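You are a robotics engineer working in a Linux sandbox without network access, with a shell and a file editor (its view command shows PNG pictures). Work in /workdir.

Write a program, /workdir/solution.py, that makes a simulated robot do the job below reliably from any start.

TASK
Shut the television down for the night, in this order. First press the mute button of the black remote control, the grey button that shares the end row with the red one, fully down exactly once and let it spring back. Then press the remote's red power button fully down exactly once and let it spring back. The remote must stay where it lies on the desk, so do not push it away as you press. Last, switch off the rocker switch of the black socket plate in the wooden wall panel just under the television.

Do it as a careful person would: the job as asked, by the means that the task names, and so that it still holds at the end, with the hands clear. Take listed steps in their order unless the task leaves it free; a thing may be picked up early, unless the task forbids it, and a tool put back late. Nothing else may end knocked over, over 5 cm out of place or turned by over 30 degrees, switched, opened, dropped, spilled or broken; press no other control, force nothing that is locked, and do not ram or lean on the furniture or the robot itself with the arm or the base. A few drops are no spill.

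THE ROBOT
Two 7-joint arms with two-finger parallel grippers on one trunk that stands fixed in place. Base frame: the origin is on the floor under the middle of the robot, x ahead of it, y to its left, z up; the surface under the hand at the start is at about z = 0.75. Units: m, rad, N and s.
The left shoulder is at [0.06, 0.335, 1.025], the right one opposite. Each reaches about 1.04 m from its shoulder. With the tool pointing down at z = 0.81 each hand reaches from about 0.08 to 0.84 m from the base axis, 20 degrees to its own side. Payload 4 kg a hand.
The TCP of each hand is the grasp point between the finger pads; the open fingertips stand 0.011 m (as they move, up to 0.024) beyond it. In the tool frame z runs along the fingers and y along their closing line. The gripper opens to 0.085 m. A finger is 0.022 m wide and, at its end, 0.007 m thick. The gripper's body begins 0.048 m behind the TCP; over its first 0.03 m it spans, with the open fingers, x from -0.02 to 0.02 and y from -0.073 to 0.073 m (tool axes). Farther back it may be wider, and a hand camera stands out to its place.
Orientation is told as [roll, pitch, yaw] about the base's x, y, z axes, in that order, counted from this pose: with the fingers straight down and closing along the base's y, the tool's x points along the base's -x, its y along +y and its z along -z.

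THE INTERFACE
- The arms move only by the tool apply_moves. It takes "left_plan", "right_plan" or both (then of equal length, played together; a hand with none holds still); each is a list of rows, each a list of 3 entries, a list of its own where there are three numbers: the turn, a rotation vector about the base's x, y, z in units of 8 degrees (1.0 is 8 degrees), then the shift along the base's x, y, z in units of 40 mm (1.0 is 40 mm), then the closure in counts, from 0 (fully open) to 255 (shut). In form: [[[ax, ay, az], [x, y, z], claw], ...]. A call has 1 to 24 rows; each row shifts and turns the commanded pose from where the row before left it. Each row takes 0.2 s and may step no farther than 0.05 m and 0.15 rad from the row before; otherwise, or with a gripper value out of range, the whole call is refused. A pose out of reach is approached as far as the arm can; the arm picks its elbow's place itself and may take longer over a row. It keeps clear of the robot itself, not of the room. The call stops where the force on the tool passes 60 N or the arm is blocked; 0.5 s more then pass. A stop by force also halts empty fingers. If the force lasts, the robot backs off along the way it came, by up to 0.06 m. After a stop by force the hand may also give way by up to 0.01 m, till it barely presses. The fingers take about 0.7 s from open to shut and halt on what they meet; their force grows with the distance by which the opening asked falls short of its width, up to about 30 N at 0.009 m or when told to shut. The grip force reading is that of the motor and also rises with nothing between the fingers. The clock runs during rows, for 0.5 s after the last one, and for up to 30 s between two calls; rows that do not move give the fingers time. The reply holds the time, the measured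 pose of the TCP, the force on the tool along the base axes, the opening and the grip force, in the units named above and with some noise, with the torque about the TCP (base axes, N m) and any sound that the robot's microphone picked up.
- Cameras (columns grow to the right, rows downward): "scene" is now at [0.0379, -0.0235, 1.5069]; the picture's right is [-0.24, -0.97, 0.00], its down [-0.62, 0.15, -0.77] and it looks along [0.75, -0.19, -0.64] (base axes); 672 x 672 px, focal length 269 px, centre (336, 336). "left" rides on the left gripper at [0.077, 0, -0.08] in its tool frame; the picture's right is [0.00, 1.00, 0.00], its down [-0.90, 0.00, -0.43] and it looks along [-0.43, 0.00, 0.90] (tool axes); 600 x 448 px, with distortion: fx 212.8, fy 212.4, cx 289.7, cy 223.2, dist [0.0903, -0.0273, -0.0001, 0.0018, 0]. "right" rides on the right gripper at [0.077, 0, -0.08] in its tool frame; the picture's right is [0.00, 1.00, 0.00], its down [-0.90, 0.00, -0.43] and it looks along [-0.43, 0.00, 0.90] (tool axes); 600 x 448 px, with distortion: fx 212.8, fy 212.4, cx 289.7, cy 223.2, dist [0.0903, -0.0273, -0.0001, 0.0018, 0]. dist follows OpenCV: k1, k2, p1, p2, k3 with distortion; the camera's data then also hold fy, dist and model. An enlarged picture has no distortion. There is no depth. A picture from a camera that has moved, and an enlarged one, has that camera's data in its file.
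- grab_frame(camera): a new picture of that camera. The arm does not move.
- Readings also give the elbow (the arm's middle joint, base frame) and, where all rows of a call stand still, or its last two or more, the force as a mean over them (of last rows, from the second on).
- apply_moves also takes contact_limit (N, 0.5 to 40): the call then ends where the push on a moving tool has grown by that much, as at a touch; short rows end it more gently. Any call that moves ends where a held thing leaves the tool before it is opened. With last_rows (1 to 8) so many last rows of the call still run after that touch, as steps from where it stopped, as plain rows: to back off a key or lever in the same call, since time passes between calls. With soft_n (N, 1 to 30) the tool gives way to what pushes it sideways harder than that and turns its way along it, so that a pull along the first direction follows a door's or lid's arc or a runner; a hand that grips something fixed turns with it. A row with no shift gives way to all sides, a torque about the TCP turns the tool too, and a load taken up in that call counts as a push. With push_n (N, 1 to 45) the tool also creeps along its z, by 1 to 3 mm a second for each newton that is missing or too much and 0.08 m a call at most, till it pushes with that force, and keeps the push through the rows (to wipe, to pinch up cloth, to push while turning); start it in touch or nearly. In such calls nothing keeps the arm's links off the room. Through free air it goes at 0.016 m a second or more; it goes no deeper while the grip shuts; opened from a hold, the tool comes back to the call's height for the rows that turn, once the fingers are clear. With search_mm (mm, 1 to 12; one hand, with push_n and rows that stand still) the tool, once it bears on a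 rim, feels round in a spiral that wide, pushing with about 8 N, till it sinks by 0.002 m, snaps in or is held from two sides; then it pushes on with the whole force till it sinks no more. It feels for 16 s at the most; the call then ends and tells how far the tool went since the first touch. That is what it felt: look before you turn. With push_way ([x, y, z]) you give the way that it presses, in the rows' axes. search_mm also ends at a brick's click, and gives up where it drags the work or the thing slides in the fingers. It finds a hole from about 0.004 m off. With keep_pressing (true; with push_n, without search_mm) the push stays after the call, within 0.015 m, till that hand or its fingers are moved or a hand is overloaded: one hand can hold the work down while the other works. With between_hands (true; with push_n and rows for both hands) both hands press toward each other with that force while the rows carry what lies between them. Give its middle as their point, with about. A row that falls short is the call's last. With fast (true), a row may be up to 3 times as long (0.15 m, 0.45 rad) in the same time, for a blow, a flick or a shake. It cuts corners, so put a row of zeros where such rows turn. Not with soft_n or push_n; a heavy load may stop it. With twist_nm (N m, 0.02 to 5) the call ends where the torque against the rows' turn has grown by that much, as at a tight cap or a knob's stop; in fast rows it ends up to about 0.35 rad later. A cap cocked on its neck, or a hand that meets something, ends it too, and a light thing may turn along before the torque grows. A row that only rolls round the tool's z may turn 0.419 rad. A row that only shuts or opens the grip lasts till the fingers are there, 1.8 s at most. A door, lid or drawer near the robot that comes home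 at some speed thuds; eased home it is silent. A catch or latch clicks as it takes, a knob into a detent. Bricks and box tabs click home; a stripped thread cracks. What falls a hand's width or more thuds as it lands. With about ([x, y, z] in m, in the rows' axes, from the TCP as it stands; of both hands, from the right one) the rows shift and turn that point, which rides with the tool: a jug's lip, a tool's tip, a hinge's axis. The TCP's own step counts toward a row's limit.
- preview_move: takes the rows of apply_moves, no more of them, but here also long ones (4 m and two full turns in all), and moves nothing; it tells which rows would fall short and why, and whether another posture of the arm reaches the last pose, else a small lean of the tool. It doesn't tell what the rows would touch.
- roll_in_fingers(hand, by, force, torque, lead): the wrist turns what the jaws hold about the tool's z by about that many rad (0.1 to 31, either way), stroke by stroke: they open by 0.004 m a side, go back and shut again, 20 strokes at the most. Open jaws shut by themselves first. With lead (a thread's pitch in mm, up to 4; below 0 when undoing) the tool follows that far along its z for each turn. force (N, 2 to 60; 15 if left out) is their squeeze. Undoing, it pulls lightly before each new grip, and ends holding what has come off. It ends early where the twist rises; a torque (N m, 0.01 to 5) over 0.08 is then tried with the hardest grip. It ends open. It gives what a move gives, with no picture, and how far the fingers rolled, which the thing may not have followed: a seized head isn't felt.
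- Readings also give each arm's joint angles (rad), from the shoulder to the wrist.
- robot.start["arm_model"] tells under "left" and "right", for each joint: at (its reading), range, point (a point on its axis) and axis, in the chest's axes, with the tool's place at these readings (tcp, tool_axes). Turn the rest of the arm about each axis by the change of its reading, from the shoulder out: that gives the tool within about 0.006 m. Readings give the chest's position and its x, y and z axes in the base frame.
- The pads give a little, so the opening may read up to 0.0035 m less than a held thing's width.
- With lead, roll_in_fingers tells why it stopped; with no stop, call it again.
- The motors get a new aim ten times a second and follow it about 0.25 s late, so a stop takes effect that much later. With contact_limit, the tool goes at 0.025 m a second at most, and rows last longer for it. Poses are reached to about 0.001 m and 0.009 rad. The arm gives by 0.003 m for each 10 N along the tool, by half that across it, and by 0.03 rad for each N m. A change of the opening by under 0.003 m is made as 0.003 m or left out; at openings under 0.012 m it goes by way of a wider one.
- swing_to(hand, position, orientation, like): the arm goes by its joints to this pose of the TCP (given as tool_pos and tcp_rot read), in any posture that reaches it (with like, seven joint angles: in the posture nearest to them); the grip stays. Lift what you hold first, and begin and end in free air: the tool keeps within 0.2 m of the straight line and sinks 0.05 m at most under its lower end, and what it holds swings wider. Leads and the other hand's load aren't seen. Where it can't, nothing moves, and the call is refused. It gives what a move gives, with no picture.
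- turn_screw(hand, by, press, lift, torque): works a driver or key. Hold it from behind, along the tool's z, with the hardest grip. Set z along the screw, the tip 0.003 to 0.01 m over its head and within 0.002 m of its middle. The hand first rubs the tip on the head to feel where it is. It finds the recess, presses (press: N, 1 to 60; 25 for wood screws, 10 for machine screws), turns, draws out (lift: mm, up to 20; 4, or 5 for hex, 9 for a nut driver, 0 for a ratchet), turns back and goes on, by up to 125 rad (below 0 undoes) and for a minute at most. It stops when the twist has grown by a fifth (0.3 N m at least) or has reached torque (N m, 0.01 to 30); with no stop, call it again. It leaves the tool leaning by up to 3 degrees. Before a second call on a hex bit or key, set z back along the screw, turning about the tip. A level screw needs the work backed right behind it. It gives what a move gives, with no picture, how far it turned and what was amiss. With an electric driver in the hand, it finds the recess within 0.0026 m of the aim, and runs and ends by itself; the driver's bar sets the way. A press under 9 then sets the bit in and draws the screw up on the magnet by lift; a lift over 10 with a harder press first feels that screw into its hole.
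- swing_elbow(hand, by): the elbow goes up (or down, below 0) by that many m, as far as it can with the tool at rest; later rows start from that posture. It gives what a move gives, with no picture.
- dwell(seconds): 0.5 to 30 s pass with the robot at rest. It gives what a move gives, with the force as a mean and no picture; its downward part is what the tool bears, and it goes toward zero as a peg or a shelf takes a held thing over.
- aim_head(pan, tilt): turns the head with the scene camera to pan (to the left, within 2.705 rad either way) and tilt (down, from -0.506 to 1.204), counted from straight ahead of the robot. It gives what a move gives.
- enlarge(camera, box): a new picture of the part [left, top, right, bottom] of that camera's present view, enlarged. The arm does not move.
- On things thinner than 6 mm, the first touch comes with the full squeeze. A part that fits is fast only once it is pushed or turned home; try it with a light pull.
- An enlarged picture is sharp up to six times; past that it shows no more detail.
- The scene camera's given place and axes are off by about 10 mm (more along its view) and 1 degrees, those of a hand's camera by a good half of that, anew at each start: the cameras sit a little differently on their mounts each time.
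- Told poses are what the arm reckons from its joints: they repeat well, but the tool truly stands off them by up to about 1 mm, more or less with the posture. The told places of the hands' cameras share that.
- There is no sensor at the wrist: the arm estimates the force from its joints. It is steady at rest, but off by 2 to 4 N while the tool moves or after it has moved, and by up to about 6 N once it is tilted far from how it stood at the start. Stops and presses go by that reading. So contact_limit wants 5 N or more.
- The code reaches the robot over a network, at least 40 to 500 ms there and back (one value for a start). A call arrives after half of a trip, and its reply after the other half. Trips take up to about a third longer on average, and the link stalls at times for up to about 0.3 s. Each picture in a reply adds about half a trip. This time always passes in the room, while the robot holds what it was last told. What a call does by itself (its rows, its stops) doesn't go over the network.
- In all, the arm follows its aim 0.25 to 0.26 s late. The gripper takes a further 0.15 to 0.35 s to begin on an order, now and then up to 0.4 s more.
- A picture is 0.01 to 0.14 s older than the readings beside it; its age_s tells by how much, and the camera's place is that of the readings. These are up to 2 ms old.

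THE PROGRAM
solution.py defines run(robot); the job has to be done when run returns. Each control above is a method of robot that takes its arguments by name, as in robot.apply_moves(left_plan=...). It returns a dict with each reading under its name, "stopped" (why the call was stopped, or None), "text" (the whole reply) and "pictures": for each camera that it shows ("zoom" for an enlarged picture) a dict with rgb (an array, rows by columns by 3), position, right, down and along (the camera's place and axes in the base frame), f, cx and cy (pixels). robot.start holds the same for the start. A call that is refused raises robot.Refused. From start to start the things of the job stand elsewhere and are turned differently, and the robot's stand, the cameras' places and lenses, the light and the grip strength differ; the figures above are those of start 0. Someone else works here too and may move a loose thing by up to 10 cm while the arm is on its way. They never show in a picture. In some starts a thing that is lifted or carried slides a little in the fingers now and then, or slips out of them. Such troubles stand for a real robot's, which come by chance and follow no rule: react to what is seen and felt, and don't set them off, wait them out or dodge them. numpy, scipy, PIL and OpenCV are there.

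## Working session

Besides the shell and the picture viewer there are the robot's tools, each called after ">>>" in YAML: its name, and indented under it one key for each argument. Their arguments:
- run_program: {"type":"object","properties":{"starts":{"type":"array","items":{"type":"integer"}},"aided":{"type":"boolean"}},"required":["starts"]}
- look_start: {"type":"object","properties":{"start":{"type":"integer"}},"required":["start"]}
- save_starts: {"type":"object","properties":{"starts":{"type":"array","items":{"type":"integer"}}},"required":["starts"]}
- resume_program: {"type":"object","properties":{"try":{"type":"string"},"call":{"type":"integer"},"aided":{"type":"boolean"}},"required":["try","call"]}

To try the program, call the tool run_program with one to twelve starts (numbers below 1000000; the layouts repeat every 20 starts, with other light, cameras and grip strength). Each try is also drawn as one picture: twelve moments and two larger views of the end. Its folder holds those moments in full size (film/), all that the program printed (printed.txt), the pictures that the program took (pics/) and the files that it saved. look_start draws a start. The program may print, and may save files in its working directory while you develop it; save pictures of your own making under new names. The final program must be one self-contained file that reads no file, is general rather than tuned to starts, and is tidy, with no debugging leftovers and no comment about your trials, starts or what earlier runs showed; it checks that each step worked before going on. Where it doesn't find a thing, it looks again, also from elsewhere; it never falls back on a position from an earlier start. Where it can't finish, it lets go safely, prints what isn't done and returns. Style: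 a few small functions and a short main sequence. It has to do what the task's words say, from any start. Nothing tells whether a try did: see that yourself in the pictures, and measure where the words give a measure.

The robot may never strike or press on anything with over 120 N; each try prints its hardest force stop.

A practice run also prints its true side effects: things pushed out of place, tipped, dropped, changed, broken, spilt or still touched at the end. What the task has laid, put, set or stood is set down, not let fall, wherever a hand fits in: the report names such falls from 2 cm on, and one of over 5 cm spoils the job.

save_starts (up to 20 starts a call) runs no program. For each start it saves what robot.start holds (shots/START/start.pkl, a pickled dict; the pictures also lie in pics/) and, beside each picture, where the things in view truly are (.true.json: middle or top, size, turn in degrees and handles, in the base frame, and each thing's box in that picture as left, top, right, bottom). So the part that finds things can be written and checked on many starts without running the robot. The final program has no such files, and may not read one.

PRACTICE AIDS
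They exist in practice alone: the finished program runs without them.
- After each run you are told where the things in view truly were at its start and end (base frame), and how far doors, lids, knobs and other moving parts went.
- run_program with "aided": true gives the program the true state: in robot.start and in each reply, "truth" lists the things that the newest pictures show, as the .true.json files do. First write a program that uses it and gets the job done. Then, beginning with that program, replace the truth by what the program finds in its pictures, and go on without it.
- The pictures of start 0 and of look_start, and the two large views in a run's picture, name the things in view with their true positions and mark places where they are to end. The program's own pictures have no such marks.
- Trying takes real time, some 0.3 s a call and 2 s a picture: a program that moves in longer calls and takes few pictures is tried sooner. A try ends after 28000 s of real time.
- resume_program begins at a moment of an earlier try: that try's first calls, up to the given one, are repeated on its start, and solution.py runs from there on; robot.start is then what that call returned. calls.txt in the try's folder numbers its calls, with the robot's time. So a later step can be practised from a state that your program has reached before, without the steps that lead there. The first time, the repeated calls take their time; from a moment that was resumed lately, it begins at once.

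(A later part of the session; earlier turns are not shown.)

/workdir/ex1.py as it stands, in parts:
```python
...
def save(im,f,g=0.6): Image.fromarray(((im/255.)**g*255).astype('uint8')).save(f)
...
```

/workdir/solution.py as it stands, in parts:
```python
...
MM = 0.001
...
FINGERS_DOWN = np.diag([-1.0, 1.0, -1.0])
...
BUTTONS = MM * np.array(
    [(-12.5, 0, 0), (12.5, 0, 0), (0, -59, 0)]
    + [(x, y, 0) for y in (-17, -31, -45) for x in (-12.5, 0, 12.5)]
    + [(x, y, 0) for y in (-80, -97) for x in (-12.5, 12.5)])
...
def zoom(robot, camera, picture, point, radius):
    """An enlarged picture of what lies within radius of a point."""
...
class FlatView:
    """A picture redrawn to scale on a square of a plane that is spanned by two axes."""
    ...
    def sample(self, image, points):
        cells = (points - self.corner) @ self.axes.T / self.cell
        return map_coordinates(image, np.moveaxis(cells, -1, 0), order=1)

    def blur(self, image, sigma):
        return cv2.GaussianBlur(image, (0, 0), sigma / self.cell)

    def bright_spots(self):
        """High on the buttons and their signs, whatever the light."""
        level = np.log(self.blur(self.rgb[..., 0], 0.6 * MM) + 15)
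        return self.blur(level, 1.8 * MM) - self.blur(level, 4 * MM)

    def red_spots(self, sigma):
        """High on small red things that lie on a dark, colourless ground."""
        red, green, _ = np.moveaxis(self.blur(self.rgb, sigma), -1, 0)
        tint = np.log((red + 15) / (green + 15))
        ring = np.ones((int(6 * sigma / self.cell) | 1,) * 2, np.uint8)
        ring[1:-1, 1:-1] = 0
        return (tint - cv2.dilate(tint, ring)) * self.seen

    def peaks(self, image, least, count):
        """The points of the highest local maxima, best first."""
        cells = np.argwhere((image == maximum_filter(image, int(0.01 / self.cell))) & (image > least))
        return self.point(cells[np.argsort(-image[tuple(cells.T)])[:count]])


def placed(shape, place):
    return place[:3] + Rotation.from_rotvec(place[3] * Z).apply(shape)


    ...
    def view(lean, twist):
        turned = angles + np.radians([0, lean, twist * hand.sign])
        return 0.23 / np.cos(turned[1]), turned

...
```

View /workdir/pics/a.png

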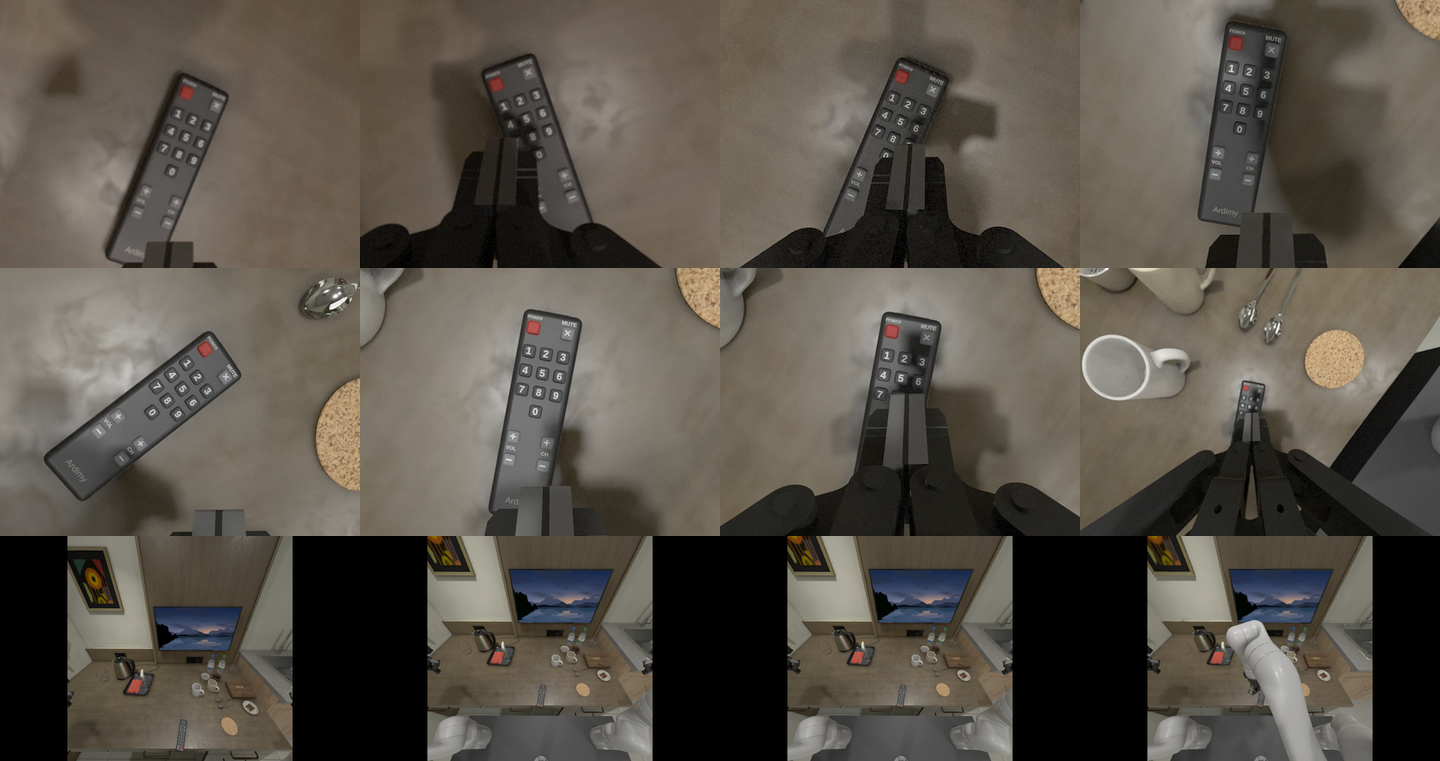

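```bash
cd /workdir; cat > util.py <<'E'
import json,glob,numpy as np
from PIL import Image
def load(f):
    f=f.rsplit('.',1)[0] if f.endswith(('.png','.json')) else f
    d=json.load(open(f+'.json'))
    for k in ('position','right','down','along'): d[k]=np.array(d[k])
    d['rgb']=np.array(Image.open(f+'.png').convert('RGB')); return d
def truth(start,name):
    for c in ('scene','left','right'):
        for t in json.load(open(f'shots/{start%20}/pics/000_{c}.true.json'))['things']:
            if t['name']==name: return t
E
cat > t3.py <<'E'
from solution import *
from util import *
import re
def v0(s): return s.bright_spots()
def mk(k,sig,off):
    def v1(s):
        level=np.log(s.blur(s.rgb[...,0],0.5*MM)+off)
        n=int(k*MM/s.cell)|1
        th=cv2.morphologyEx(level,cv2.MORPH_TOPHAT,cv2.getStructuringElement(cv2.MORPH_ELLIPSE,(n,n)))
        return s.blur(th,sig*MM)-s.blur(th,5*MM)
    return v1
def v2(s):
    level=np.log(s.blur(s.rgb[...,0],0.5*MM)+15)
    e=np.abs(level-s.blur(level,1.5*MM))
    return s.blur(e,2*MM)-s.blur(e,5*MM)
V=[v0,mk(4,1.8,15),mk(7,1.8,15),mk(7,1.8,40),mk(11,1.8,30),v2]
face = MM * np.mgrid[-16:17:2, -104:5:2, 0:1].reshape(3, -1).T
pattern = np.exp(-((face[:, None] - BUTTONS) ** 2).sum(-1) / (2 * (2.8 * MM) ** 2)).sum(1)
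pattern = (pattern - pattern.mean()) / pattern.std()
yaws = np.radians(np.arange(0, 360, 1.0)); turns = Rotation.from_rotvec(np.outer(yaws, Z)).as_matrix()
for run in sorted(glob.glob('runs/00[45]*')):
    st=int(run.split('start')[1]); r=truth(st,'television remote'); yaw=np.radians(r['yaw'])
    P=placed(np.array([[-0.0125,0.0635,0.012]]),np.array(r['centre']+[yaw]))[0]
    T=[];F=[];RS=[]
    for f in sorted(glob.glob(run+'/pics/*zoom.png'))[1:6]:
        pic=load(f); view=FlatView(pic,P,(X,Y),0.16,0.7*MM)
        rs=view.red_spots(3*MM); reds=view.peaks(rs,0.05,5); RS.append(view.sample(rs,reds[:1])[0].round(2).item())
        t=[];fa=[]
        for fn in V:
            sp=fn(view); tt=0;ff=0
            for red in reds:
                seen=view.sample(sp,red+(face-BUTTONS[0])@turns.transpose(0,2,1)); sc=(seen*pattern).mean(1)/(seen.std(1)+0.002)
                ok=(np.abs((yaws-yaw+np.pi)%(2*np.pi)-np.pi)<0.1)&(np.linalg.norm(red-P)<0.04)
                tt=max(tt,sc[ok].max() if ok.any() else 0); ff=max(ff,sc[~ok].max())
            t.append(tt);fa.append(ff)
        T.append(t);F.append(fa)
    print(st,'scene',np.round(T[0],2),'hand min',np.min(T[1:],0).round(2),'false',np.max(F,0).round(2),min(RS))
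E
python3 t3.py
cat > t4.py <<'E'
from solution import *
from util import *
import sys,re
tiles=[]
for run,side in (('runs/004_start0','left'),('runs/005_start15','right'),('runs/005_start2','left'),('runs/005_start11','left'),('runs/005_start19','right'),('runs/005_start17','left')):
    L=[l for l in open(run+'/printed.txt') if l.startswith('   view') and not l.startswith('   view 1 ')]
    mount=np.array(re.findall(r'\[(.*?)\]',L[3])[1].split(),float)*MM
    pic=load(sorted(glob.glob(run+f'/pics/*{side}.png'))[5])
    # tool frame from the camera's frame
    C=np.array([[0,1,0],[-0.9025,0,-0.4305],[-0.4305,0,0.9025]]); A=np.array([pic['right'],pic['down'],pic['along']]); R=A.T@C
    tcp=pic['position']-R@[0.077,0,-0.08]
    v=FlatView(pic,tcp+R@[0.011,0,0.024],(R[:,0]*-1,R[:,1]),0.015,0.125*MM,mount)
    im=np.clip((v.rgb/v.rgb.max())**0.7*255,0,255).astype('uint8'); im[120,::4]=(255,0,0); im[::4,120]=(255,0,0); tiles.append(im)
Image.fromarray(np.hstack(tiles)).save('pics/a.png')
E
python3 t4.py
```

```text
0 scene [0.85 0.62 0.74 0.75 0.88 0.61] hand min [0.73 0.64 0.8  0.81 0.86 0.69] false [0.26 0.3  0.34 0.34 0.33 0.37] 0.6000000238418579
11 scene [0.8  0.52 0.63 0.64 0.81 0.5 ] hand min [0.63 0.64 0.77 0.77 0.83 0.7 ] false [0.37 0.37 0.38 0.38 0.4  0.39] 0.5899999737739563
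15 scene [0.86 0.67 0.76 0.77 0.89 0.67] hand min [0.76 0.65 0.77 0.77 0.84 0.68] false [0.28 0.33 0.29 0.3  0.29 0.31] 0.6100000143051147
17 scene [0.67 0.53 0.7  0.7  0.77 0.66] hand min [0.5  0.61 0.71 0.71 0.72 0.65] false [0.3  0.31 0.33 0.33 0.3  0.28] 0.6000000238418579
18 scene [0.73 0.68 0.81 0.82 0.87 0.68] hand min [0.71 0.66 0.79 0.8  0.85 0.71] false [0.29 0.36 0.29 0.29 0.29 0.31] 0.6100000143051147
19 scene [0.72 0.48 0.59 0.59 0.75 0.51] hand min [0.73 0.59 0.73 0.73 0.83 0.66] false [0.36 0.35 0.34 0.34 0.39 0.42] 0.6299999952316284
2 scene [0.72 0.46 0.57 0.58 0.76 0.48] hand min [0.66 0.65 0.75 0.77 0.81 0.67] false [0.28 0.32 0.29 0.3  0.31 0.28] 0.6200000047683716
```

View /workdir/pics/a.png

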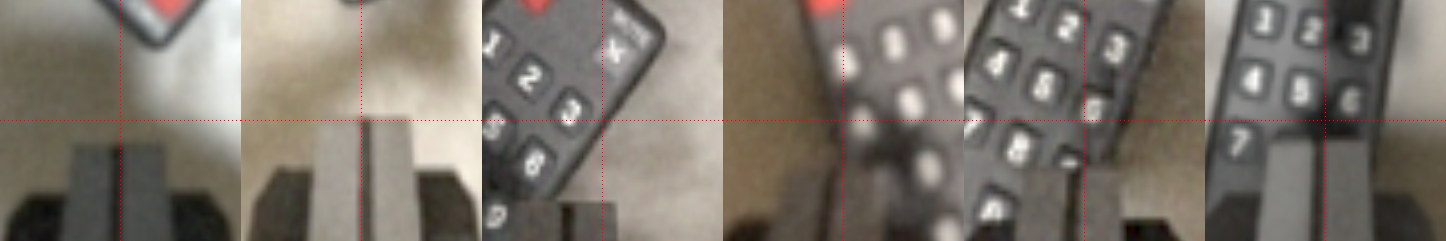

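```bash
cd /workdir; cat > t4.py <<'E'
from solution import *
from util import *
import sys,re,pickle
def told(st,side):
    s=pickle.load(open(f'shots/{st}/start.pkl','rb')); pic=s['pictures'][side]
    R=Rotation.from_euler('xyz',s[side+'_tcp_rot']).as_matrix()@FINGERS_DOWN
    return (pic['position']-s[side+'_tool_pos'])@R, np.array([pic['right'],pic['down'],pic['along']])@R
if __name__=='__main__':
  tiles=[]
  for run,side in (('runs/004_start0','left'),('runs/005_start15','right'),('runs/005_start2','left'),('runs/005_start11','left'),('runs/005_start19','right'),('runs/005_start17','left')):
    L=[l for l in open(run+'/printed.txt') if l.startswith('   view') and not l.startswith('   view 1 ')]
    mount=np.array(re.findall(r'\[(.*?)\]',L[3])[1].split(),float)*MM
    pic=load(sorted(glob.glob(run+f'/pics/*{side}.png'))[5])
    c,C=told(int(run.split('start')[1]),side); print(run,c.round(4),C[2].round(3))
    A=np.array([pic['right'],pic['down'],pic['along']]); R=A.T@C
    tcp=pic['position']-R@c
    v=FlatView(pic,tcp+R@[0.011,0,0.024],(R[:,0]*-1,R[:,1]),0.015,0.125*MM,mount)
    im=np.clip((v.rgb/v.rgb.max())**0.7*255,0,255).astype('uint8'); im[120,::4]=(255,0,0); im[::4,120]=(255,0,0); tiles.append(im)
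  Image.fromarray(np.hstack(tiles)).save('pics/a.png')
  for i in range(20): print(i,[told(i,s)[0].round(3).tolist() for s in ('left','right')],end=' ')
E
python3 t4.py
```

```text
runs/004_start0 [ 0.0766  0.0003 -0.0803] [-0.431  0.     0.902]
runs/005_start15 [ 0.0774 -0.0006 -0.0801] [-0.43  -0.001  0.903]
runs/005_start2 [ 0.0817  0.0006 -0.0783] [-0.427  0.     0.904]
runs/005_start11 [ 0.0763  0.0001 -0.0806] [-0.431 -0.     0.902]
runs/005_start19 [ 0.0761 -0.0004 -0.0797] [-0.432  0.     0.902]
runs/005_start17 [ 0.0774  0.0004 -0.0804] [-0.429  0.001  0.903]
0 [[0.077, 0.0, -0.08], [0.077, 0.0, -0.08]] 1 [[0.077, -0.001, -0.081], [0.076, -0.0, -0.08]] 2 [[0.082, 0.001, -0.078], [0.078, 0.0, -0.08]] 3 [[0.076, -0.0, -0.08], [0.076, 0.0, -0.08]] 4 [[0.077, 0.001, -0.081], [0.078, -0.0, -0.08]] 5 [[0.076, -0.0, -0.08], [0.076, 0.001, -0.08]] 6 [[0.076, -0.0, -0.08], [0.076, 0.001, -0.08]] 7 [[0.077, -0.001, -0.08], [0.076, -0.001, -0.08]] 8 [[0.078, -0.0, -0.08], [0.077, -0.001, -0.08]] 9 [[0.077, 0.0, -0.08], [0.076, -0.001, -0.078]] 10 [[0.077, 0.0, -0.08], [0.078, -0.001, -0.08]] 11 [[0.076, 0.0, -0.081], [0.077, 0.001, -0.08]] 12 [[0.077, -0.001, -0.08], [0.076, -0.0, -0.08]] 13 [[0.078, 0.0, -0.08], [0.077, -0.001, -0.08]] 14 [[0.076, 0.0, -0.08], [0.077, 0.0, -0.08]] 15 [[0.078, 0.0, -0.08], [0.077, -0.001, -0.08]] 16 [[0.077, -0.0, -0.08], [0.077, 0.0, -0.08]] 17 [[0.077, 0.0, -0.08], [0.078, -0.0, -0.08]] 18 [[0.077, 0.001, -0.081], [0.078, 0.0, -0.08]] 19 [[0.077, -0.001, -0.08], [0.076, -0.0, -0.08]] 
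```

View /workdir/pics/a.png

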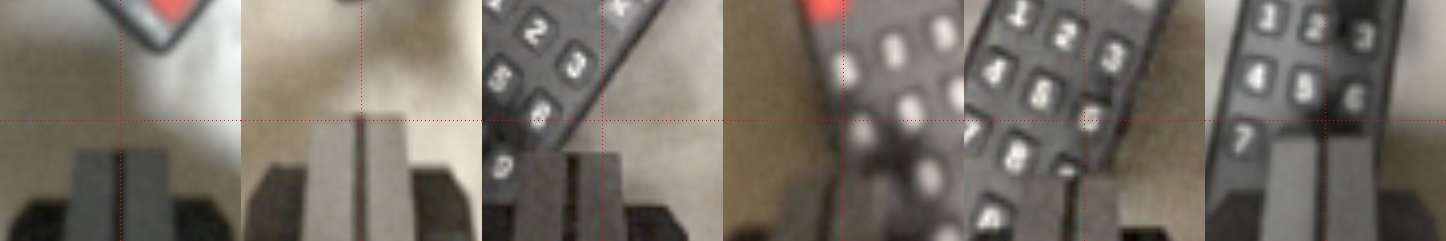

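```bash
cd /workdir; cat > solution.py <<'E'
"""Shut the television down: mute button, power button, then the socket's rocker switch.

The head camera finds the remote and the socket plate roughly. A hand then looks at
its target from several turned poses, which gives the target's place together with the
error of the hand camera's mounting, and presses with one edge of the shut fingertips.
"""
from collections import namedtuple
from itertools import product

import cv2
import numpy as np
from scipy.ndimage import map_coordinates, maximum_filter
from scipy.optimize import least_squares
from scipy.spatial.transform import Rotation

MM = 0.001
X, Y, Z = np.eye(3)

# The robot. EDGE, the fingertips' edge that presses, and WRIST are in the tool frame;
# SHOULDER and PARK are those of the left arm. PARK is higher than the things on the desk.
FINGERS_DOWN = np.diag([-1.0, 1.0, -1.0])
EDGE = np.array([-0.011, 0.0, 0.024])
WRIST = np.array([0.0, 0.0, -0.31])
SHOULDER = np.array([0.06, 0.335, 1.025])
PARK = np.array([0.30, 0.52, 1.06])
WRIST_REACH = (0.32, 0.70)
SHUT = 255
NO_ERROR = np.zeros(6)
MOUNT_SPREAD = np.array([6 * MM] * 3 + [0.01] * 3)

# The things. BUTTONS are the button tops, from the middle of the remote's end row.
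DESK_Z = 0.75
BUTTON_Z = DESK_Z + 21 * MM
POWER, MUTE = 0, 1
BUTTONS = MM * np.array(
    [(-12.5, 0, 0), (12.5, 0, 0), (0, -59, 0)]
    + [(x, y, 0) for y in (-17, -31, -45) for x in (-12.5, 0, 12.5)]
    + [(x, y, 0) for y in (-80, -97) for x in (-12.5, 12.5)])
MARK = np.zeros((1, 3))
PLATE_SIZE = np.array([0.187, 0.093])

# place is (x, y, z, yaw); mount is the hand camera's error, as a shift and a turn.
Fix = namedtuple("Fix", "place mount")


class Trouble(Exception):
    """A step did not work, but may be tried again."""


# ---------------------------------------------------------------- moving

def tool_axes(angles):
    """The tool's orientation for a heading, a lean and a twist about the fingers."""
    return Rotation.from_euler("ZYZ", angles).as_matrix() @ FINGERS_DOWN


def backed_off(point, angles, distance):
    return point - distance * tool_axes(angles)[:, 2]


def turn_between(old, new):
    return Rotation.from_matrix(new @ old.T).as_rotvec()


class Hand:
    """One arm, steered by the pressing edge of its shut fingers."""

    def __init__(self, robot, side):
        self.robot, self.side = robot, side
        self.sign = 1 if side == "left" else -1
        self.shoulder = SHOULDER * [1, self.sign, 1]
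        self.home = PARK * [1, self.sign, 1]
        self.reply = robot.start
        self.angles = np.zeros(3)

    def read(self, name):
        return np.array(self.reply[f"{self.side}_{name}"])

    def axes(self):
        return Rotation.from_euler("xyz", self.read("tcp_rot")).as_matrix() @ FINGERS_DOWN

    def edge(self):
        return self.read("tool_pos") + self.axes() @ EDGE

    def stretch(self, point, angles):
        """How far the wrist is from the shoulder with the edge at this point."""
        return np.linalg.norm(point + tool_axes(angles) @ (WRIST - EDGE) - self.shoulder)

    def play(self, steps):
        """Run (turn, shift) steps and tell whether a click was heard."""
        rows = [[(turn / np.radians(8)).tolist(), (shift / 0.04).tolist(), SHUT]
                for turn, shift in steps]
        clicked = False
        for i in range(0, len(rows), 24):
            self.reply = self.robot.apply_moves(**{f"{self.side}_plan": rows[i:i + 24]})
            clicked |= "click" in str(self.reply.get("heard"))
            if self.reply["stopped"]:
                raise Trouble(f"the {self.side} hand was stopped: {self.reply['stopped']}")
        return clicked

    def shift(self, by, step=0.03, rest=0):
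        """Shift without turning, then stand still for rest rows."""
        count = 1 + int(np.linalg.norm(by) / step)
        still = np.zeros(3)
        return self.play([(still, by / count)] * count + [(still, still)] * rest)

    def move(self, point, angles):
        """Take the edge to a point in a straight line, turning the hand on the way."""
        start, tcp, axes = self.edge(), self.read("tool_pos"), self.axes()
        slack = turn_between(tool_axes(self.angles), axes)
        sweep = np.abs(angles - self.angles).sum() + np.linalg.norm(slack)
        count = 1 + int(max(np.linalg.norm(point - start) / 0.035, sweep / 0.12))
        parts = np.linspace(0, 1, count + 1)
        path = self.angles + np.outer(parts, angles - self.angles)
        steps = []
        for part, between in zip(parts[1:], path[1:]):
            next_axes = Rotation.from_rotvec((1 - part) * slack).as_matrix() @ tool_axes(between)
            next_tcp = start + part * (point - start) - next_axes @ EDGE
            steps.append((turn_between(axes, next_axes), next_tcp - tcp))
            tcp, axes = next_tcp, next_axes
        try:
            self.play(steps)
        finally:
            self.angles = min(path[::-1], key=self.off_by)
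        if np.linalg.norm(self.edge() - point) > 0.01 or self.off_by(angles) > 0.05:
            raise Trouble(f"the {self.side} hand did not reach {point.round(3)}")

    def off_by(self, angles):
        return np.linalg.norm(turn_between(tool_axes(angles), self.axes()))

    def settle(self, point):
        """Take out the small error that a move leaves."""
        for _ in range(3):
            self.shift(point - self.edge(), rest=2)
            if np.linalg.norm(point - self.edge()) < 0.6 * MM:
                break

    def park(self):
        """Back out along the fingers until above the things, then go to the side."""
        rise, back = PARK[2] - self.edge()[2], -self.axes()[:, 2]
        if rise > 0.06:
            self.shift(back * (rise - 0.04) / back[2])
        if np.linalg.norm(self.edge() - self.home) > 0.02:
            self.move(self.home, np.zeros(3))

    def look(self, point=None, radius=None):
        """A picture of the hand's camera, enlarged about a point if one is given."""
        picture = grab(self.robot, self.side)
        if point is not None:
            picture = zoom(self.robot, self.side, picture, point, radius)
        return dict(picture, tool=(self.read("tool_pos"), self.axes()))


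# ---------------------------------------------------------------- seeing

def camera_pose(picture, mount):
    axes = np.array([picture["right"], picture["down"], picture["along"]])
    return picture["position"] + mount[:3] @ axes, Rotation.from_rotvec(mount[3:]).as_matrix() @ axes


def project(picture, points, mount=NO_ERROR):
    """The pixels of base-frame points."""
    eye, axes = camera_pose(picture, mount)
    local = (points - eye) @ axes.T
    flat = local[..., :2] / np.maximum(local[..., 2:], 0.01)
    if "dist" in picture:
        r2 = np.minimum((flat ** 2).sum(-1, keepdims=True), 3.0)
        flat = flat * (1 + picture["dist"][0] * r2 + picture["dist"][1] * r2 ** 2)
    return flat * picture["f"] + [picture["cx"], picture["cy"]]


def pixel_size(picture, point):
    return np.linalg.norm(point - picture["position"]) / picture["f"]


def shows(picture, points, mount=NO_ERROR):
    """Which points lie inside the picture and not behind the hand's own fingers."""
    pixels = project(picture, points, mount)
    inside = ((pixels > 0) & (pixels < picture["rgb"].shape[1::-1])).all(-1)
    if "tool" not in picture:
        return inside
    (tcp, axes), (eye, _) = picture["tool"], camera_pose(picture, mount)
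    origin, rays = (eye - tcp) @ axes, (points - eye) @ axes
    at_tips = origin + rays * (EDGE[2] - origin[2]) / rays[..., 2:]
    x, y = at_tips[..., 0], at_tips[..., 1]
    return inside & ((x > 0.015) | ((np.abs(y) > 0.019) & (x > -0.022)))


def grab(robot, camera):
    return robot.grab_frame(camera=camera)["pictures"][camera]


def zoom(robot, camera, picture, point, radius):
    """An enlarged picture of what lies within radius of a point."""
    size = np.array(picture["rgb"].shape[1::-1])
    half = np.clip(radius / pixel_size(picture, point) * size / size[1], size / 12, size / 2)
    middle = np.clip(project(picture, point), half, size - half)
    box = np.concatenate([middle - half, middle + half]).astype(int).tolist()
    return robot.enlarge(camera=camera, box=box)["pictures"]["zoom"]


class FlatView:
    """A picture redrawn to scale on a square of the plane that two axes span."""

    def __init__(self, picture, middle, axes, radius, cell, mount=NO_ERROR):
        self.axes, self.cell = np.array(axes), cell
        self.corner = middle - radius * self.axes.sum(0)
        count = int(2 * radius / cell) + 1
        points = self.point(np.moveaxis(np.indices((count, count)), 0, -1))
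        self.seen = shows(picture, points, mount)
        self.rgb = cv2.remap(picture["rgb"].astype(np.float32),
                             project(picture, points, mount).astype(np.float32), None,
                             cv2.INTER_LINEAR, borderMode=cv2.BORDER_REPLICATE)

    def point(self, cells):
        return self.corner + self.cell * np.asarray(cells) @ self.axes

    def sample(self, image, points):
        cells = (points - self.corner) @ self.axes.T / self.cell
        return map_coordinates(image, np.moveaxis(cells, -1, 0), order=1)

    def blur(self, image, sigma):
        return cv2.GaussianBlur(image, (0, 0), sigma / self.cell)

    def window(self, width):
        return (int(width / self.cell) | 1,) * 2

    def button_spots(self):
        """High on bright things no larger than a button, in glare as in shadow."""
        level = np.log(self.blur(self.rgb[..., 0], 0.5 * MM) + 30)
        disc = cv2.getStructuringElement(cv2.MORPH_ELLIPSE, self.window(11 * MM))
        small = cv2.morphologyEx(level, cv2.MORPH_TOPHAT, disc)
        return self.blur(small, 1.8 * MM) - self.blur(small, 5 * MM)

    def red_spots(self, sigma, least, count):
        """The points that are reddest against all that lies around them, best first."""
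        red, green, _ = np.moveaxis(self.blur(self.rgb, sigma), -1, 0)
        tint = np.log((red + 15) / (green + 15))
        ring = np.ones(self.window(6 * sigma), np.uint8)
        ring[1:-1, 1:-1] = 0
        score = (tint - cv2.dilate(tint, ring)) * self.seen
        cells = np.argwhere((tint == maximum_filter(tint, self.window(4 * sigma))) & (score > least))
        return self.point(cells[np.argsort(-score[tuple(cells.T)])[:count]])

    def patches(self, mask):
        """Middle, size and fill of each patch of a mask, largest first."""
        mask = cv2.morphologyEx(mask.astype(np.uint8), cv2.MORPH_OPEN, np.ones((5, 5)))
        stats = cv2.connectedComponentsWithStats(mask)[2][1:]
        return [(self.point([top + (rows - 1) / 2, left + (columns - 1) / 2]),
                 self.cell * np.array([rows, columns]), area / (rows * columns))
                for left, top, columns, rows, area in stats[np.argsort(-stats[:, 4])]]


def placed(shape, place):
    return place[:3] + Rotation.from_rotvec(place[3] * Z).apply(shape)


def match_remote(picture, around, mount=NO_ERROR):
    """The remote's place, by turning its button pattern about each red spot; or None."""
    view = FlatView(picture, around, (X, Y), 0.16, 0.7 * MM, mount)
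    spots = view.button_spots()
    face = MM * np.mgrid[-16:17:2, -104:5:2, 0:1].reshape(3, -1).T
    pattern = np.exp(-((face[:, None] - BUTTONS) ** 2).sum(-1) / (2 * (2.8 * MM) ** 2)).sum(1)
    pattern -= pattern.mean()
    yaws = np.radians(np.arange(360))
    turns = Rotation.from_rotvec(np.outer(yaws, Z)).as_matrix()
    best, place = 0.5, None
    for red in view.red_spots(3 * MM, 0.15, 5):
        points = red + (face - BUTTONS[POWER]) @ turns.transpose(0, 2, 1)
        weight, level = view.sample(view.seen * 1.0, points), view.sample(spots, points)
        energy = (weight * level ** 2).sum(1) * (weight * pattern ** 2).sum(1)
        score = (weight * level * pattern).sum(1) / np.sqrt(energy + 1e-6) * (weight.mean(1) > 0.25)
        i = score.argmax()
        if score[i] > best:
            best, place = score[i], np.append(red - turns[i] @ BUTTONS[POWER], yaws[i])
    print("   match", round(best, 2))  # DEBUG
    return place


def button_pixels(picture, fix):
    """For each button that should show, where it does: a pixel, or None."""
    points = placed(BUTTONS, fix.place)
    view = FlatView(picture, points.mean(0), (X, Y), 0.07, 0.3 * MM, fix.mount)
    spots = view.button_spots()
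    near = MM * np.mgrid[-3.5:3.6:0.1, -3.5:3.6:0.1, 0:1].reshape(3, -1).T
    pixels = {}
    for i in np.flatnonzero(shows(picture, points, fix.mount)):
        levels = view.sample(spots, points[i] + near)
        offset = near[levels.argmax()]
        found = levels.max() > 0.015 and np.abs(offset).max() < 3.2 * MM
        pixels[i] = project(picture, points[i] + offset, fix.mount) if found else None
    return pixels


def sight_remote(hand, fix):
    """Look at the remote: the picture and the pixels of its buttons."""
    middle = placed(BUTTONS, fix.place).mean(0)
    picture = hand.look(middle, 0.1)
    place = match_remote(picture, middle, fix.mount)
    pixels = {} if place is None else button_pixels(picture, Fix(place, fix.mount))
    pixels = {i: pixel for i, pixel in pixels.items() if pixel is not None}
    if len(pixels) < 4:
        raise Trouble("the remote does not show where it was seen")
    return picture, pixels


def sight_mark(hand, fix):
    """Look at the socket plate: the picture and the pixel of the rocker's red mark."""
    picture = hand.look(fix.place[:3], 0.07)
    view = FlatView(picture, fix.place[:3], (Y, Z), 0.08, 0.25 * MM, fix.mount)
    for mark in view.red_spots(2.5 * MM, 0.08, 1):
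        return picture, {0: project(picture, mark, fix.mount)}
    raise Trouble("the rocker's red mark does not show")


# ---------------------------------------------------------------- finding

def spot_remote(robot, camera):
    """Enlarge the likeliest red spots on the desk until one is the remote's."""
    picture = grab(robot, camera)
    view = FlatView(picture, np.array([0.55, 0, BUTTON_Z]), (X, Y), 0.55, 2 * MM)
    for red in view.red_spots(4 * MM, 0.06, 3):
        place = match_remote(zoom(robot, camera, picture, red, 0.14), red)
        if place is not None:
            return place
    return None


def find_remote(robot, hands):
    """Search with the head, then with each hand from above the desk."""
    for pan in (0.0, 0.4, -0.4):
        robot.aim_head(pan=pan, tilt=0.8)
        place = spot_remote(robot, "scene")
        if place is not None:
            return place
    for x, hand in product((0.75, 0.5), hands):
        hand.move(np.array([x, 0.15 * hand.sign, PARK[2]]), np.radians([0, -25, 0]))
        place = spot_remote(robot, hand.side)
        hand.park()
        if place is not None:
            return place
    raise Trouble("the remote was not found")


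def dark_plates(picture, middle, radius, cell):
    """Middle and size of the dark oblongs on an upright plane that are shaped like the plate."""
    view = FlatView(picture, middle, (Y, Z), radius, cell)
    red = view.blur(view.rgb[..., 0], cell)
    wall = cv2.morphologyEx(red, cv2.MORPH_CLOSE, np.ones((1, view.window(0.13)[1])))
    return [(point, size) for point, size, fill in view.patches(red < 0.62 * wall)
            if fill > 0.7 and 0.1 < size[0] < 0.3 and 1.4 < size[0] / size[1] < 2.7]


def spot_plate(robot):
    """The middle of the black plate under the lit screen; its size tells how far it is."""
    picture = grab(robot, "scene")
    eye = picture["position"]
    view = FlatView(picture, eye + X - 0.45 * Z, (Y, Z), 0.9, 4 * MM)
    red, _, blue = np.moveaxis(view.blur(view.rgb, 8 * MM), -1, 0)
    for screen, (width, height), _ in view.patches((blue > 1.3 * red + 5) & view.seen)[:1]:
        sill = screen - height / 2 * Z
        for point, _ in dark_plates(picture, sill, width / 2, 3 * MM):
            if 0 < sill[2] - point[2] < 0.3:
                close = zoom(robot, "scene", picture, point, 0.17)
                for middle, size in dark_plates(close, point, 0.15, MM):
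                    print("   size", size)  # DEBUG
                    return eye + (middle - eye) * min(PLATE_SIZE / size)
    return None


def find_plate(robot):
    for pan, tilt in ((0.0, 0.55), (-0.35, 0.5), (0.35, 0.5)):
        robot.aim_head(pan=pan, tilt=tilt)
        middle = spot_plate(robot)
        if middle is not None:
            return np.append(middle, 0.0)
    raise Trouble("the socket plate was not found")


# ---------------------------------------------------------------- measuring

def fit(shape, guess, sightings):
    """The place and camera error that suit all sightings, and the worst view's misfit."""
    def misses(values):
        points = placed(shape, values[:4])
        return [(project(picture, points[list(pixels)], values[4:]) - list(pixels.values())).ravel()
                * pixel_size(picture, values[:3]) for picture, pixels in sightings]

    def residuals(values):
        return np.concatenate([np.concatenate(misses(values)) / (0.3 * MM),
                               (values[:4] - guess) / [0.03, 0.03, 0.03, 0.3],
                               values[4:] / MOUNT_SPREAD])

    values = least_squares(residuals, np.append(guess, NO_ERROR), x_scale=0.01).x
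    return Fix(values[:4], values[4:]), max(np.sqrt(np.mean(m ** 2)) for m in misses(values))


def survey(hand, shape, guess, sight, views):
    """Sight a thing from each (distance, angles) view and fit its place."""
    fix, sightings = Fix(guess, NO_ERROR), []
    for distance, angles in views:
        hand.move(backed_off(fix.place[:3], angles, distance), angles)
        sightings.append(sight(hand, fix))
        fix, misfit = fit(shape, guess, sightings)
        print("   view", len(sightings[-1][1]), (fix.place * 1000).round(1), (fix.mount * 1000).round(1), round(misfit * 1000, 2), hand.read("joint angles").round(1))  # DEBUG
        if misfit > 1.2 * MM:
            raise Trouble("the views disagree: the thing may have been moved")
    return fix


def remote_views(hand, point, angles):
    """Four views from above the tall things, with other leans and twists, and a close one."""
    def high(lean, twist):
        turned = angles + np.radians([0, lean, twist * hand.sign])
        return 0.23 / np.cos(turned[1]), turned

    def strain(view):
        distance, turned = view
        return abs(hand.stretch(backed_off(point, turned, distance), turned) - np.mean(WRIST_REACH))

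    return [min(high(-18, 0), high(18, 0), key=strain), high(0, 50), high(0, -50), high(0, 0),
            (0.11, angles)]


def remote_stance(hands, point):
    """The hand and the angles to press with: leaning, with the camera on the upper side."""
    hands = sorted(hands, key=lambda hand: np.linalg.norm(point - hand.shoulder))
    for lean, hand, swing in product((22, 28, 34, 40), hands, (180, 135, 90)):
        ahead = point - hand.shoulder
        angles = np.radians([swing * hand.sign, lean, 0]) + [np.arctan2(ahead[1], ahead[0]), 0, 0]
        spans = [hand.stretch(backed_off(point, turned, distance), turned)
                 for distance, turned in [(0.0, angles)] + remote_views(hand, point, angles)]
        if WRIST_REACH[0] < min(spans) and max(spans) < WRIST_REACH[1]:
            return hand, angles
    raise Trouble("the remote is out of reach")


def switch_stance(hands, point):
    """The hand and the angles to press with: slanting down at the wall, camera below."""
    hand = min(hands, key=lambda hand: np.linalg.norm(point - hand.shoulder))
    for lean in (50, 55, 60):
        angles = np.radians([0, -lean, 0])
        if hand.stretch(point, angles) < WRIST_REACH[1]:
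            break
    return hand, angles


def switch_views(hand, angles):
    """A far, steeper view, two twisted ones and two along the way in."""
    steeper, twist = np.radians([0, 16, 0]), np.radians([0, 0, 45 * hand.sign])
    return [(0.28, angles + steeper), (0.18, angles + 2 * twist), (0.16, angles + twist),
            (0.14, angles), (0.07, angles)]


# ---------------------------------------------------------------- pressing

def push(hand, way, depth):
    """Push at least depth far and on to a firm stop, then let go.

    Tells whether there was a click and whether the stop was reached.
    """
    start, free = hand.edge(), hand.read("ft_force")
    clicked, firm, asked = False, False, 0.0
    for step in [depth] + [2 * MM] * 5:
        asked += step
        clicked |= hand.shift(way * step, step=2 * MM, rest=3)
        held_back = asked - (hand.edge() - start) @ way
        firm = held_back > 2.5 * MM and (free - hand.read("ft_force")) @ way > 5
        print("   push", round(asked * 1000, 1), ((hand.edge() - start) * 1000).round(1), (hand.read("ft_force") - free).round(1), clicked, (hand.edge() * 1000).round(1))  # DEBUG
        if firm:
            break
    clicked |= hand.shift(-way * (asked + 8 * MM), step=4 * MM)
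    return clicked, firm


def confirm_remote(hand, fix):
    """Make sure that the buttons in view still are where the fix has them."""
    picture = hand.look()
    expected = project(picture, placed(BUTTONS, fix.place), fix.mount)
    limit = 2.5 * MM / pixel_size(picture, fix.place[:3])
    agree = [pixel is not None and np.linalg.norm(pixel - expected[i]) < limit
             for i, pixel in button_pixels(picture, fix).items()]
    print("   confirm", {int(i): None if p is None else round(np.linalg.norm(p - expected[i]) / limit * 2.5, 1).item() for i, p in button_pixels(picture, fix).items()})  # DEBUG
    if sum(agree) < 0.6 * len(agree):
        raise Trouble("the remote has been moved")


def press_button(hand, fix, angles, button):
    """Press one button and release it; tells whether it went down to its stop."""
    top = placed(BUTTONS[button] + MM * Y, fix.place)
    hand.move(backed_off(top, angles, 0.07), angles)
    confirm_remote(hand, fix)
    hand.move(top + 12 * MM * Z, angles)
    hand.settle(top + 6 * MM * Z)
    confirm_remote(hand, fix)
    clicked, firm = push(hand, -Z, 12.5 * MM)
    if not clicked:
        raise Trouble("the button did not click")
    return firm


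def work_remote(robot, hands, buttons):
    """Press the listed buttons in turn; one that has clicked is struck off the list."""
    guess = find_remote(robot, hands)
    hand, angles = remote_stance(hands, guess[:3])
    print("   guess", guess.round(3), hand.side, np.degrees(angles).round())  # DEBUG
    fix = survey(hand, BUTTONS, guess, sight_remote, remote_views(hand, guess[:3], angles))
    while buttons:
        name, button = buttons[0]
        firm = press_button(hand, fix, angles, button)
        del buttons[0]
        print(f"{name} button pressed" if firm else f"{name} button clicked, but met no stop")


def work_switch(robot, hands):
    """Press in the rocker's raised, red-marked half and see that it stays in."""
    guess = find_plate(robot)
    hand, angles = switch_stance(hands, guess[:3])
    print("   plate", guess.round(3), hand.side, np.degrees(angles).round())  # DEBUG
    views = switch_views(hand, angles)
    fix = survey(hand, MARK, guess, sight_mark, views)
    mark = fix.place[:3]
    hand.move(mark + MM * np.array([-15, 0, -1.5]), angles)
    hand.settle(mark + MM * np.array([-7, 0, -1.5]))
    clicked, _ = push(hand, X, 13 * MM)
    hand.move(backed_off(mark, angles, views[-1][0]), angles)
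    picture, pixels = sight_mark(hand, fix)
    raised, sunk = np.linalg.norm(project(picture, np.array([mark, mark + 3 * MM * X]), fix.mount)
                                  - pixels[0], axis=1)
    print("   after", np.round(np.array([raised, sunk]) * pixel_size(picture, mark) * 1000, 2))  # DEBUG
    if not clicked or raised < sunk:
        raise Trouble("the rocker has not gone over")
    print("socket switched off")


def attempt(robot, hands, step, times):
    """Try a step up to so many times, with the hands parked before and after."""
    for left in reversed(range(times)):
        try:
            return step()
        except (Trouble, robot.Refused) as trouble:
            if not left:
                raise
            print(f"trying again: {trouble}")
        finally:
            for hand in hands:
                hand.park()


def run(robot):
    hands = [Hand(robot, "left"), Hand(robot, "right")]
    buttons = [("mute", MUTE), ("power", POWER)]
    try:
        for hand in hands:
            hand.park()
        attempt(robot, hands, lambda: work_remote(robot, hands, buttons), 3)
        attempt(robot, hands, lambda: work_switch(robot, hands), 2)
    except (Trouble, robot.Refused) as trouble:
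        undone = [f"the {name} button" for name, _ in buttons] + ["the socket switch"]
        print(f"not done: {', '.join(undone)} ({trouble})")
E
cat > t2.py <<'E'
from solution import *
from util import *
import pickle,json
s=pickle.load(open(f'shots/0/start.pkl','rb'))
hands=[Hand(type('R',(),{'start':s}),k) for k in ('left','right')]
for x in np.arange(0.2,0.9,0.05):
    o=''
    for y in np.arange(0.4,-0.01,-0.05):
        try:
            h,a=remote_stance(hands,np.array([x,y,0.771])); o+=f' {h.side[0]}{np.degrees(a[1]):.0f}/{np.degrees(a[0]):4.0f}'
        except Trouble: o+=' --------'
    print(f'{x:.2f}',o)
rk=[]
for i in range(20):
    s=pickle.load(open(f'shots/{i}/start.pkl','rb')); pic=s['pictures']['scene']; r=truth(i,'television remote')
    P=placed(np.array([[-0.0125,0.0635,0.012]]),np.array(r['centre']+[np.radians(r['yaw'])]))[0]
    v=FlatView(pic,np.array([0.55,0,BUTTON_Z]),(X,Y),0.55,2*MM); c=v.red_spots(4*MM,0.06,5)
    d=np.linalg.norm(c-P,axis=1); rk.append((int(np.argmin(d)),round(d.min()*1000)))
print(rk)
E
python3 t2.py
```

```text
0.20  r22/-101 r22/-102 r22/-102 r22/-103 r22/-105 r22/-106 r22/-108 l22/  26 l22/  23
0.25  r22/-104 r22/-106 r22/-107 r22/-108 r22/-110 r22/-111 l22/  39 l22/  34 l22/  75
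0.30  r22/-108 r22/-109 r22/-111 r22/-112 r22/-114 l22/  52 l22/  46 l22/  40 l22/  81
0.35  l22/ 103 r22/-113 r22/-115 l22/  74 l22/  65 l22/  57 l22/  51 l22/  90 l22/ 131
0.40  l22/ 101 l22/  93 l22/  84 l22/  76 l22/  68 l22/ 106 l22/ 100 l22/ 140 l22/ 135
0.45  l22/ 144 l22/ 137 l22/ 130 l22/ 123 l22/ 116 l22/ 110 l22/ 149 l22/ 144 l22/ 139
0.50  l22/ 188 l22/ 182 l22/ 175 l22/ 169 l22/ 163 l22/ 157 l22/ 152 l22/ 147 l22/ 143
0.55  l22/ 188 l22/ 182 l22/ 176 l22/ 170 l22/ 165 l22/ 159 l22/ 154 l22/ 150 l22/ 146
0.60  l22/ 187 l22/ 182 l22/ 176 l22/ 171 l22/ 166 l22/ 161 l22/ 156 l22/ 152 l22/ 148
0.65  l22/ 186 l22/ 181 l22/ 177 l22/ 172 l22/ 167 l22/ 163 l22/ 158 l22/ 154 l22/ 150
0.70  l22/ 186 l22/ 181 l22/ 177 l22/ 172 l22/ 168 l22/ 164 l22/ 160 l22/ 156 l22/ 152
0.75  l22/ 185 l22/ 181 l22/ 177 l22/ 173 l22/ 169 l22/ 165 l22/ 161 l22/ 158 l22/ 154
0.80  l22/ 185 l22/ 181 l22/ 177 l22/ 173 l22/ 170 l22/ 166 l22/ 162 l22/ 159 l22/ 156
0.85  l22/ 185 l22/ 181 l22/ 177 l22/ 174 l22/ 170 l22/ 167 l28/ 163 l28/ 160 l34/ 157
[(0, 30), (0, 5), (0, 6), (0, 18), (0, 18), (0, 9), (0, 16), (0, 16), (0, 18), (0, 27), (0, 4), (0, 8), (0, 20), (0, 33), (0, 6), (0, 4), (0, 21), (0, 16), (0, 4), (0, 14)]
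```

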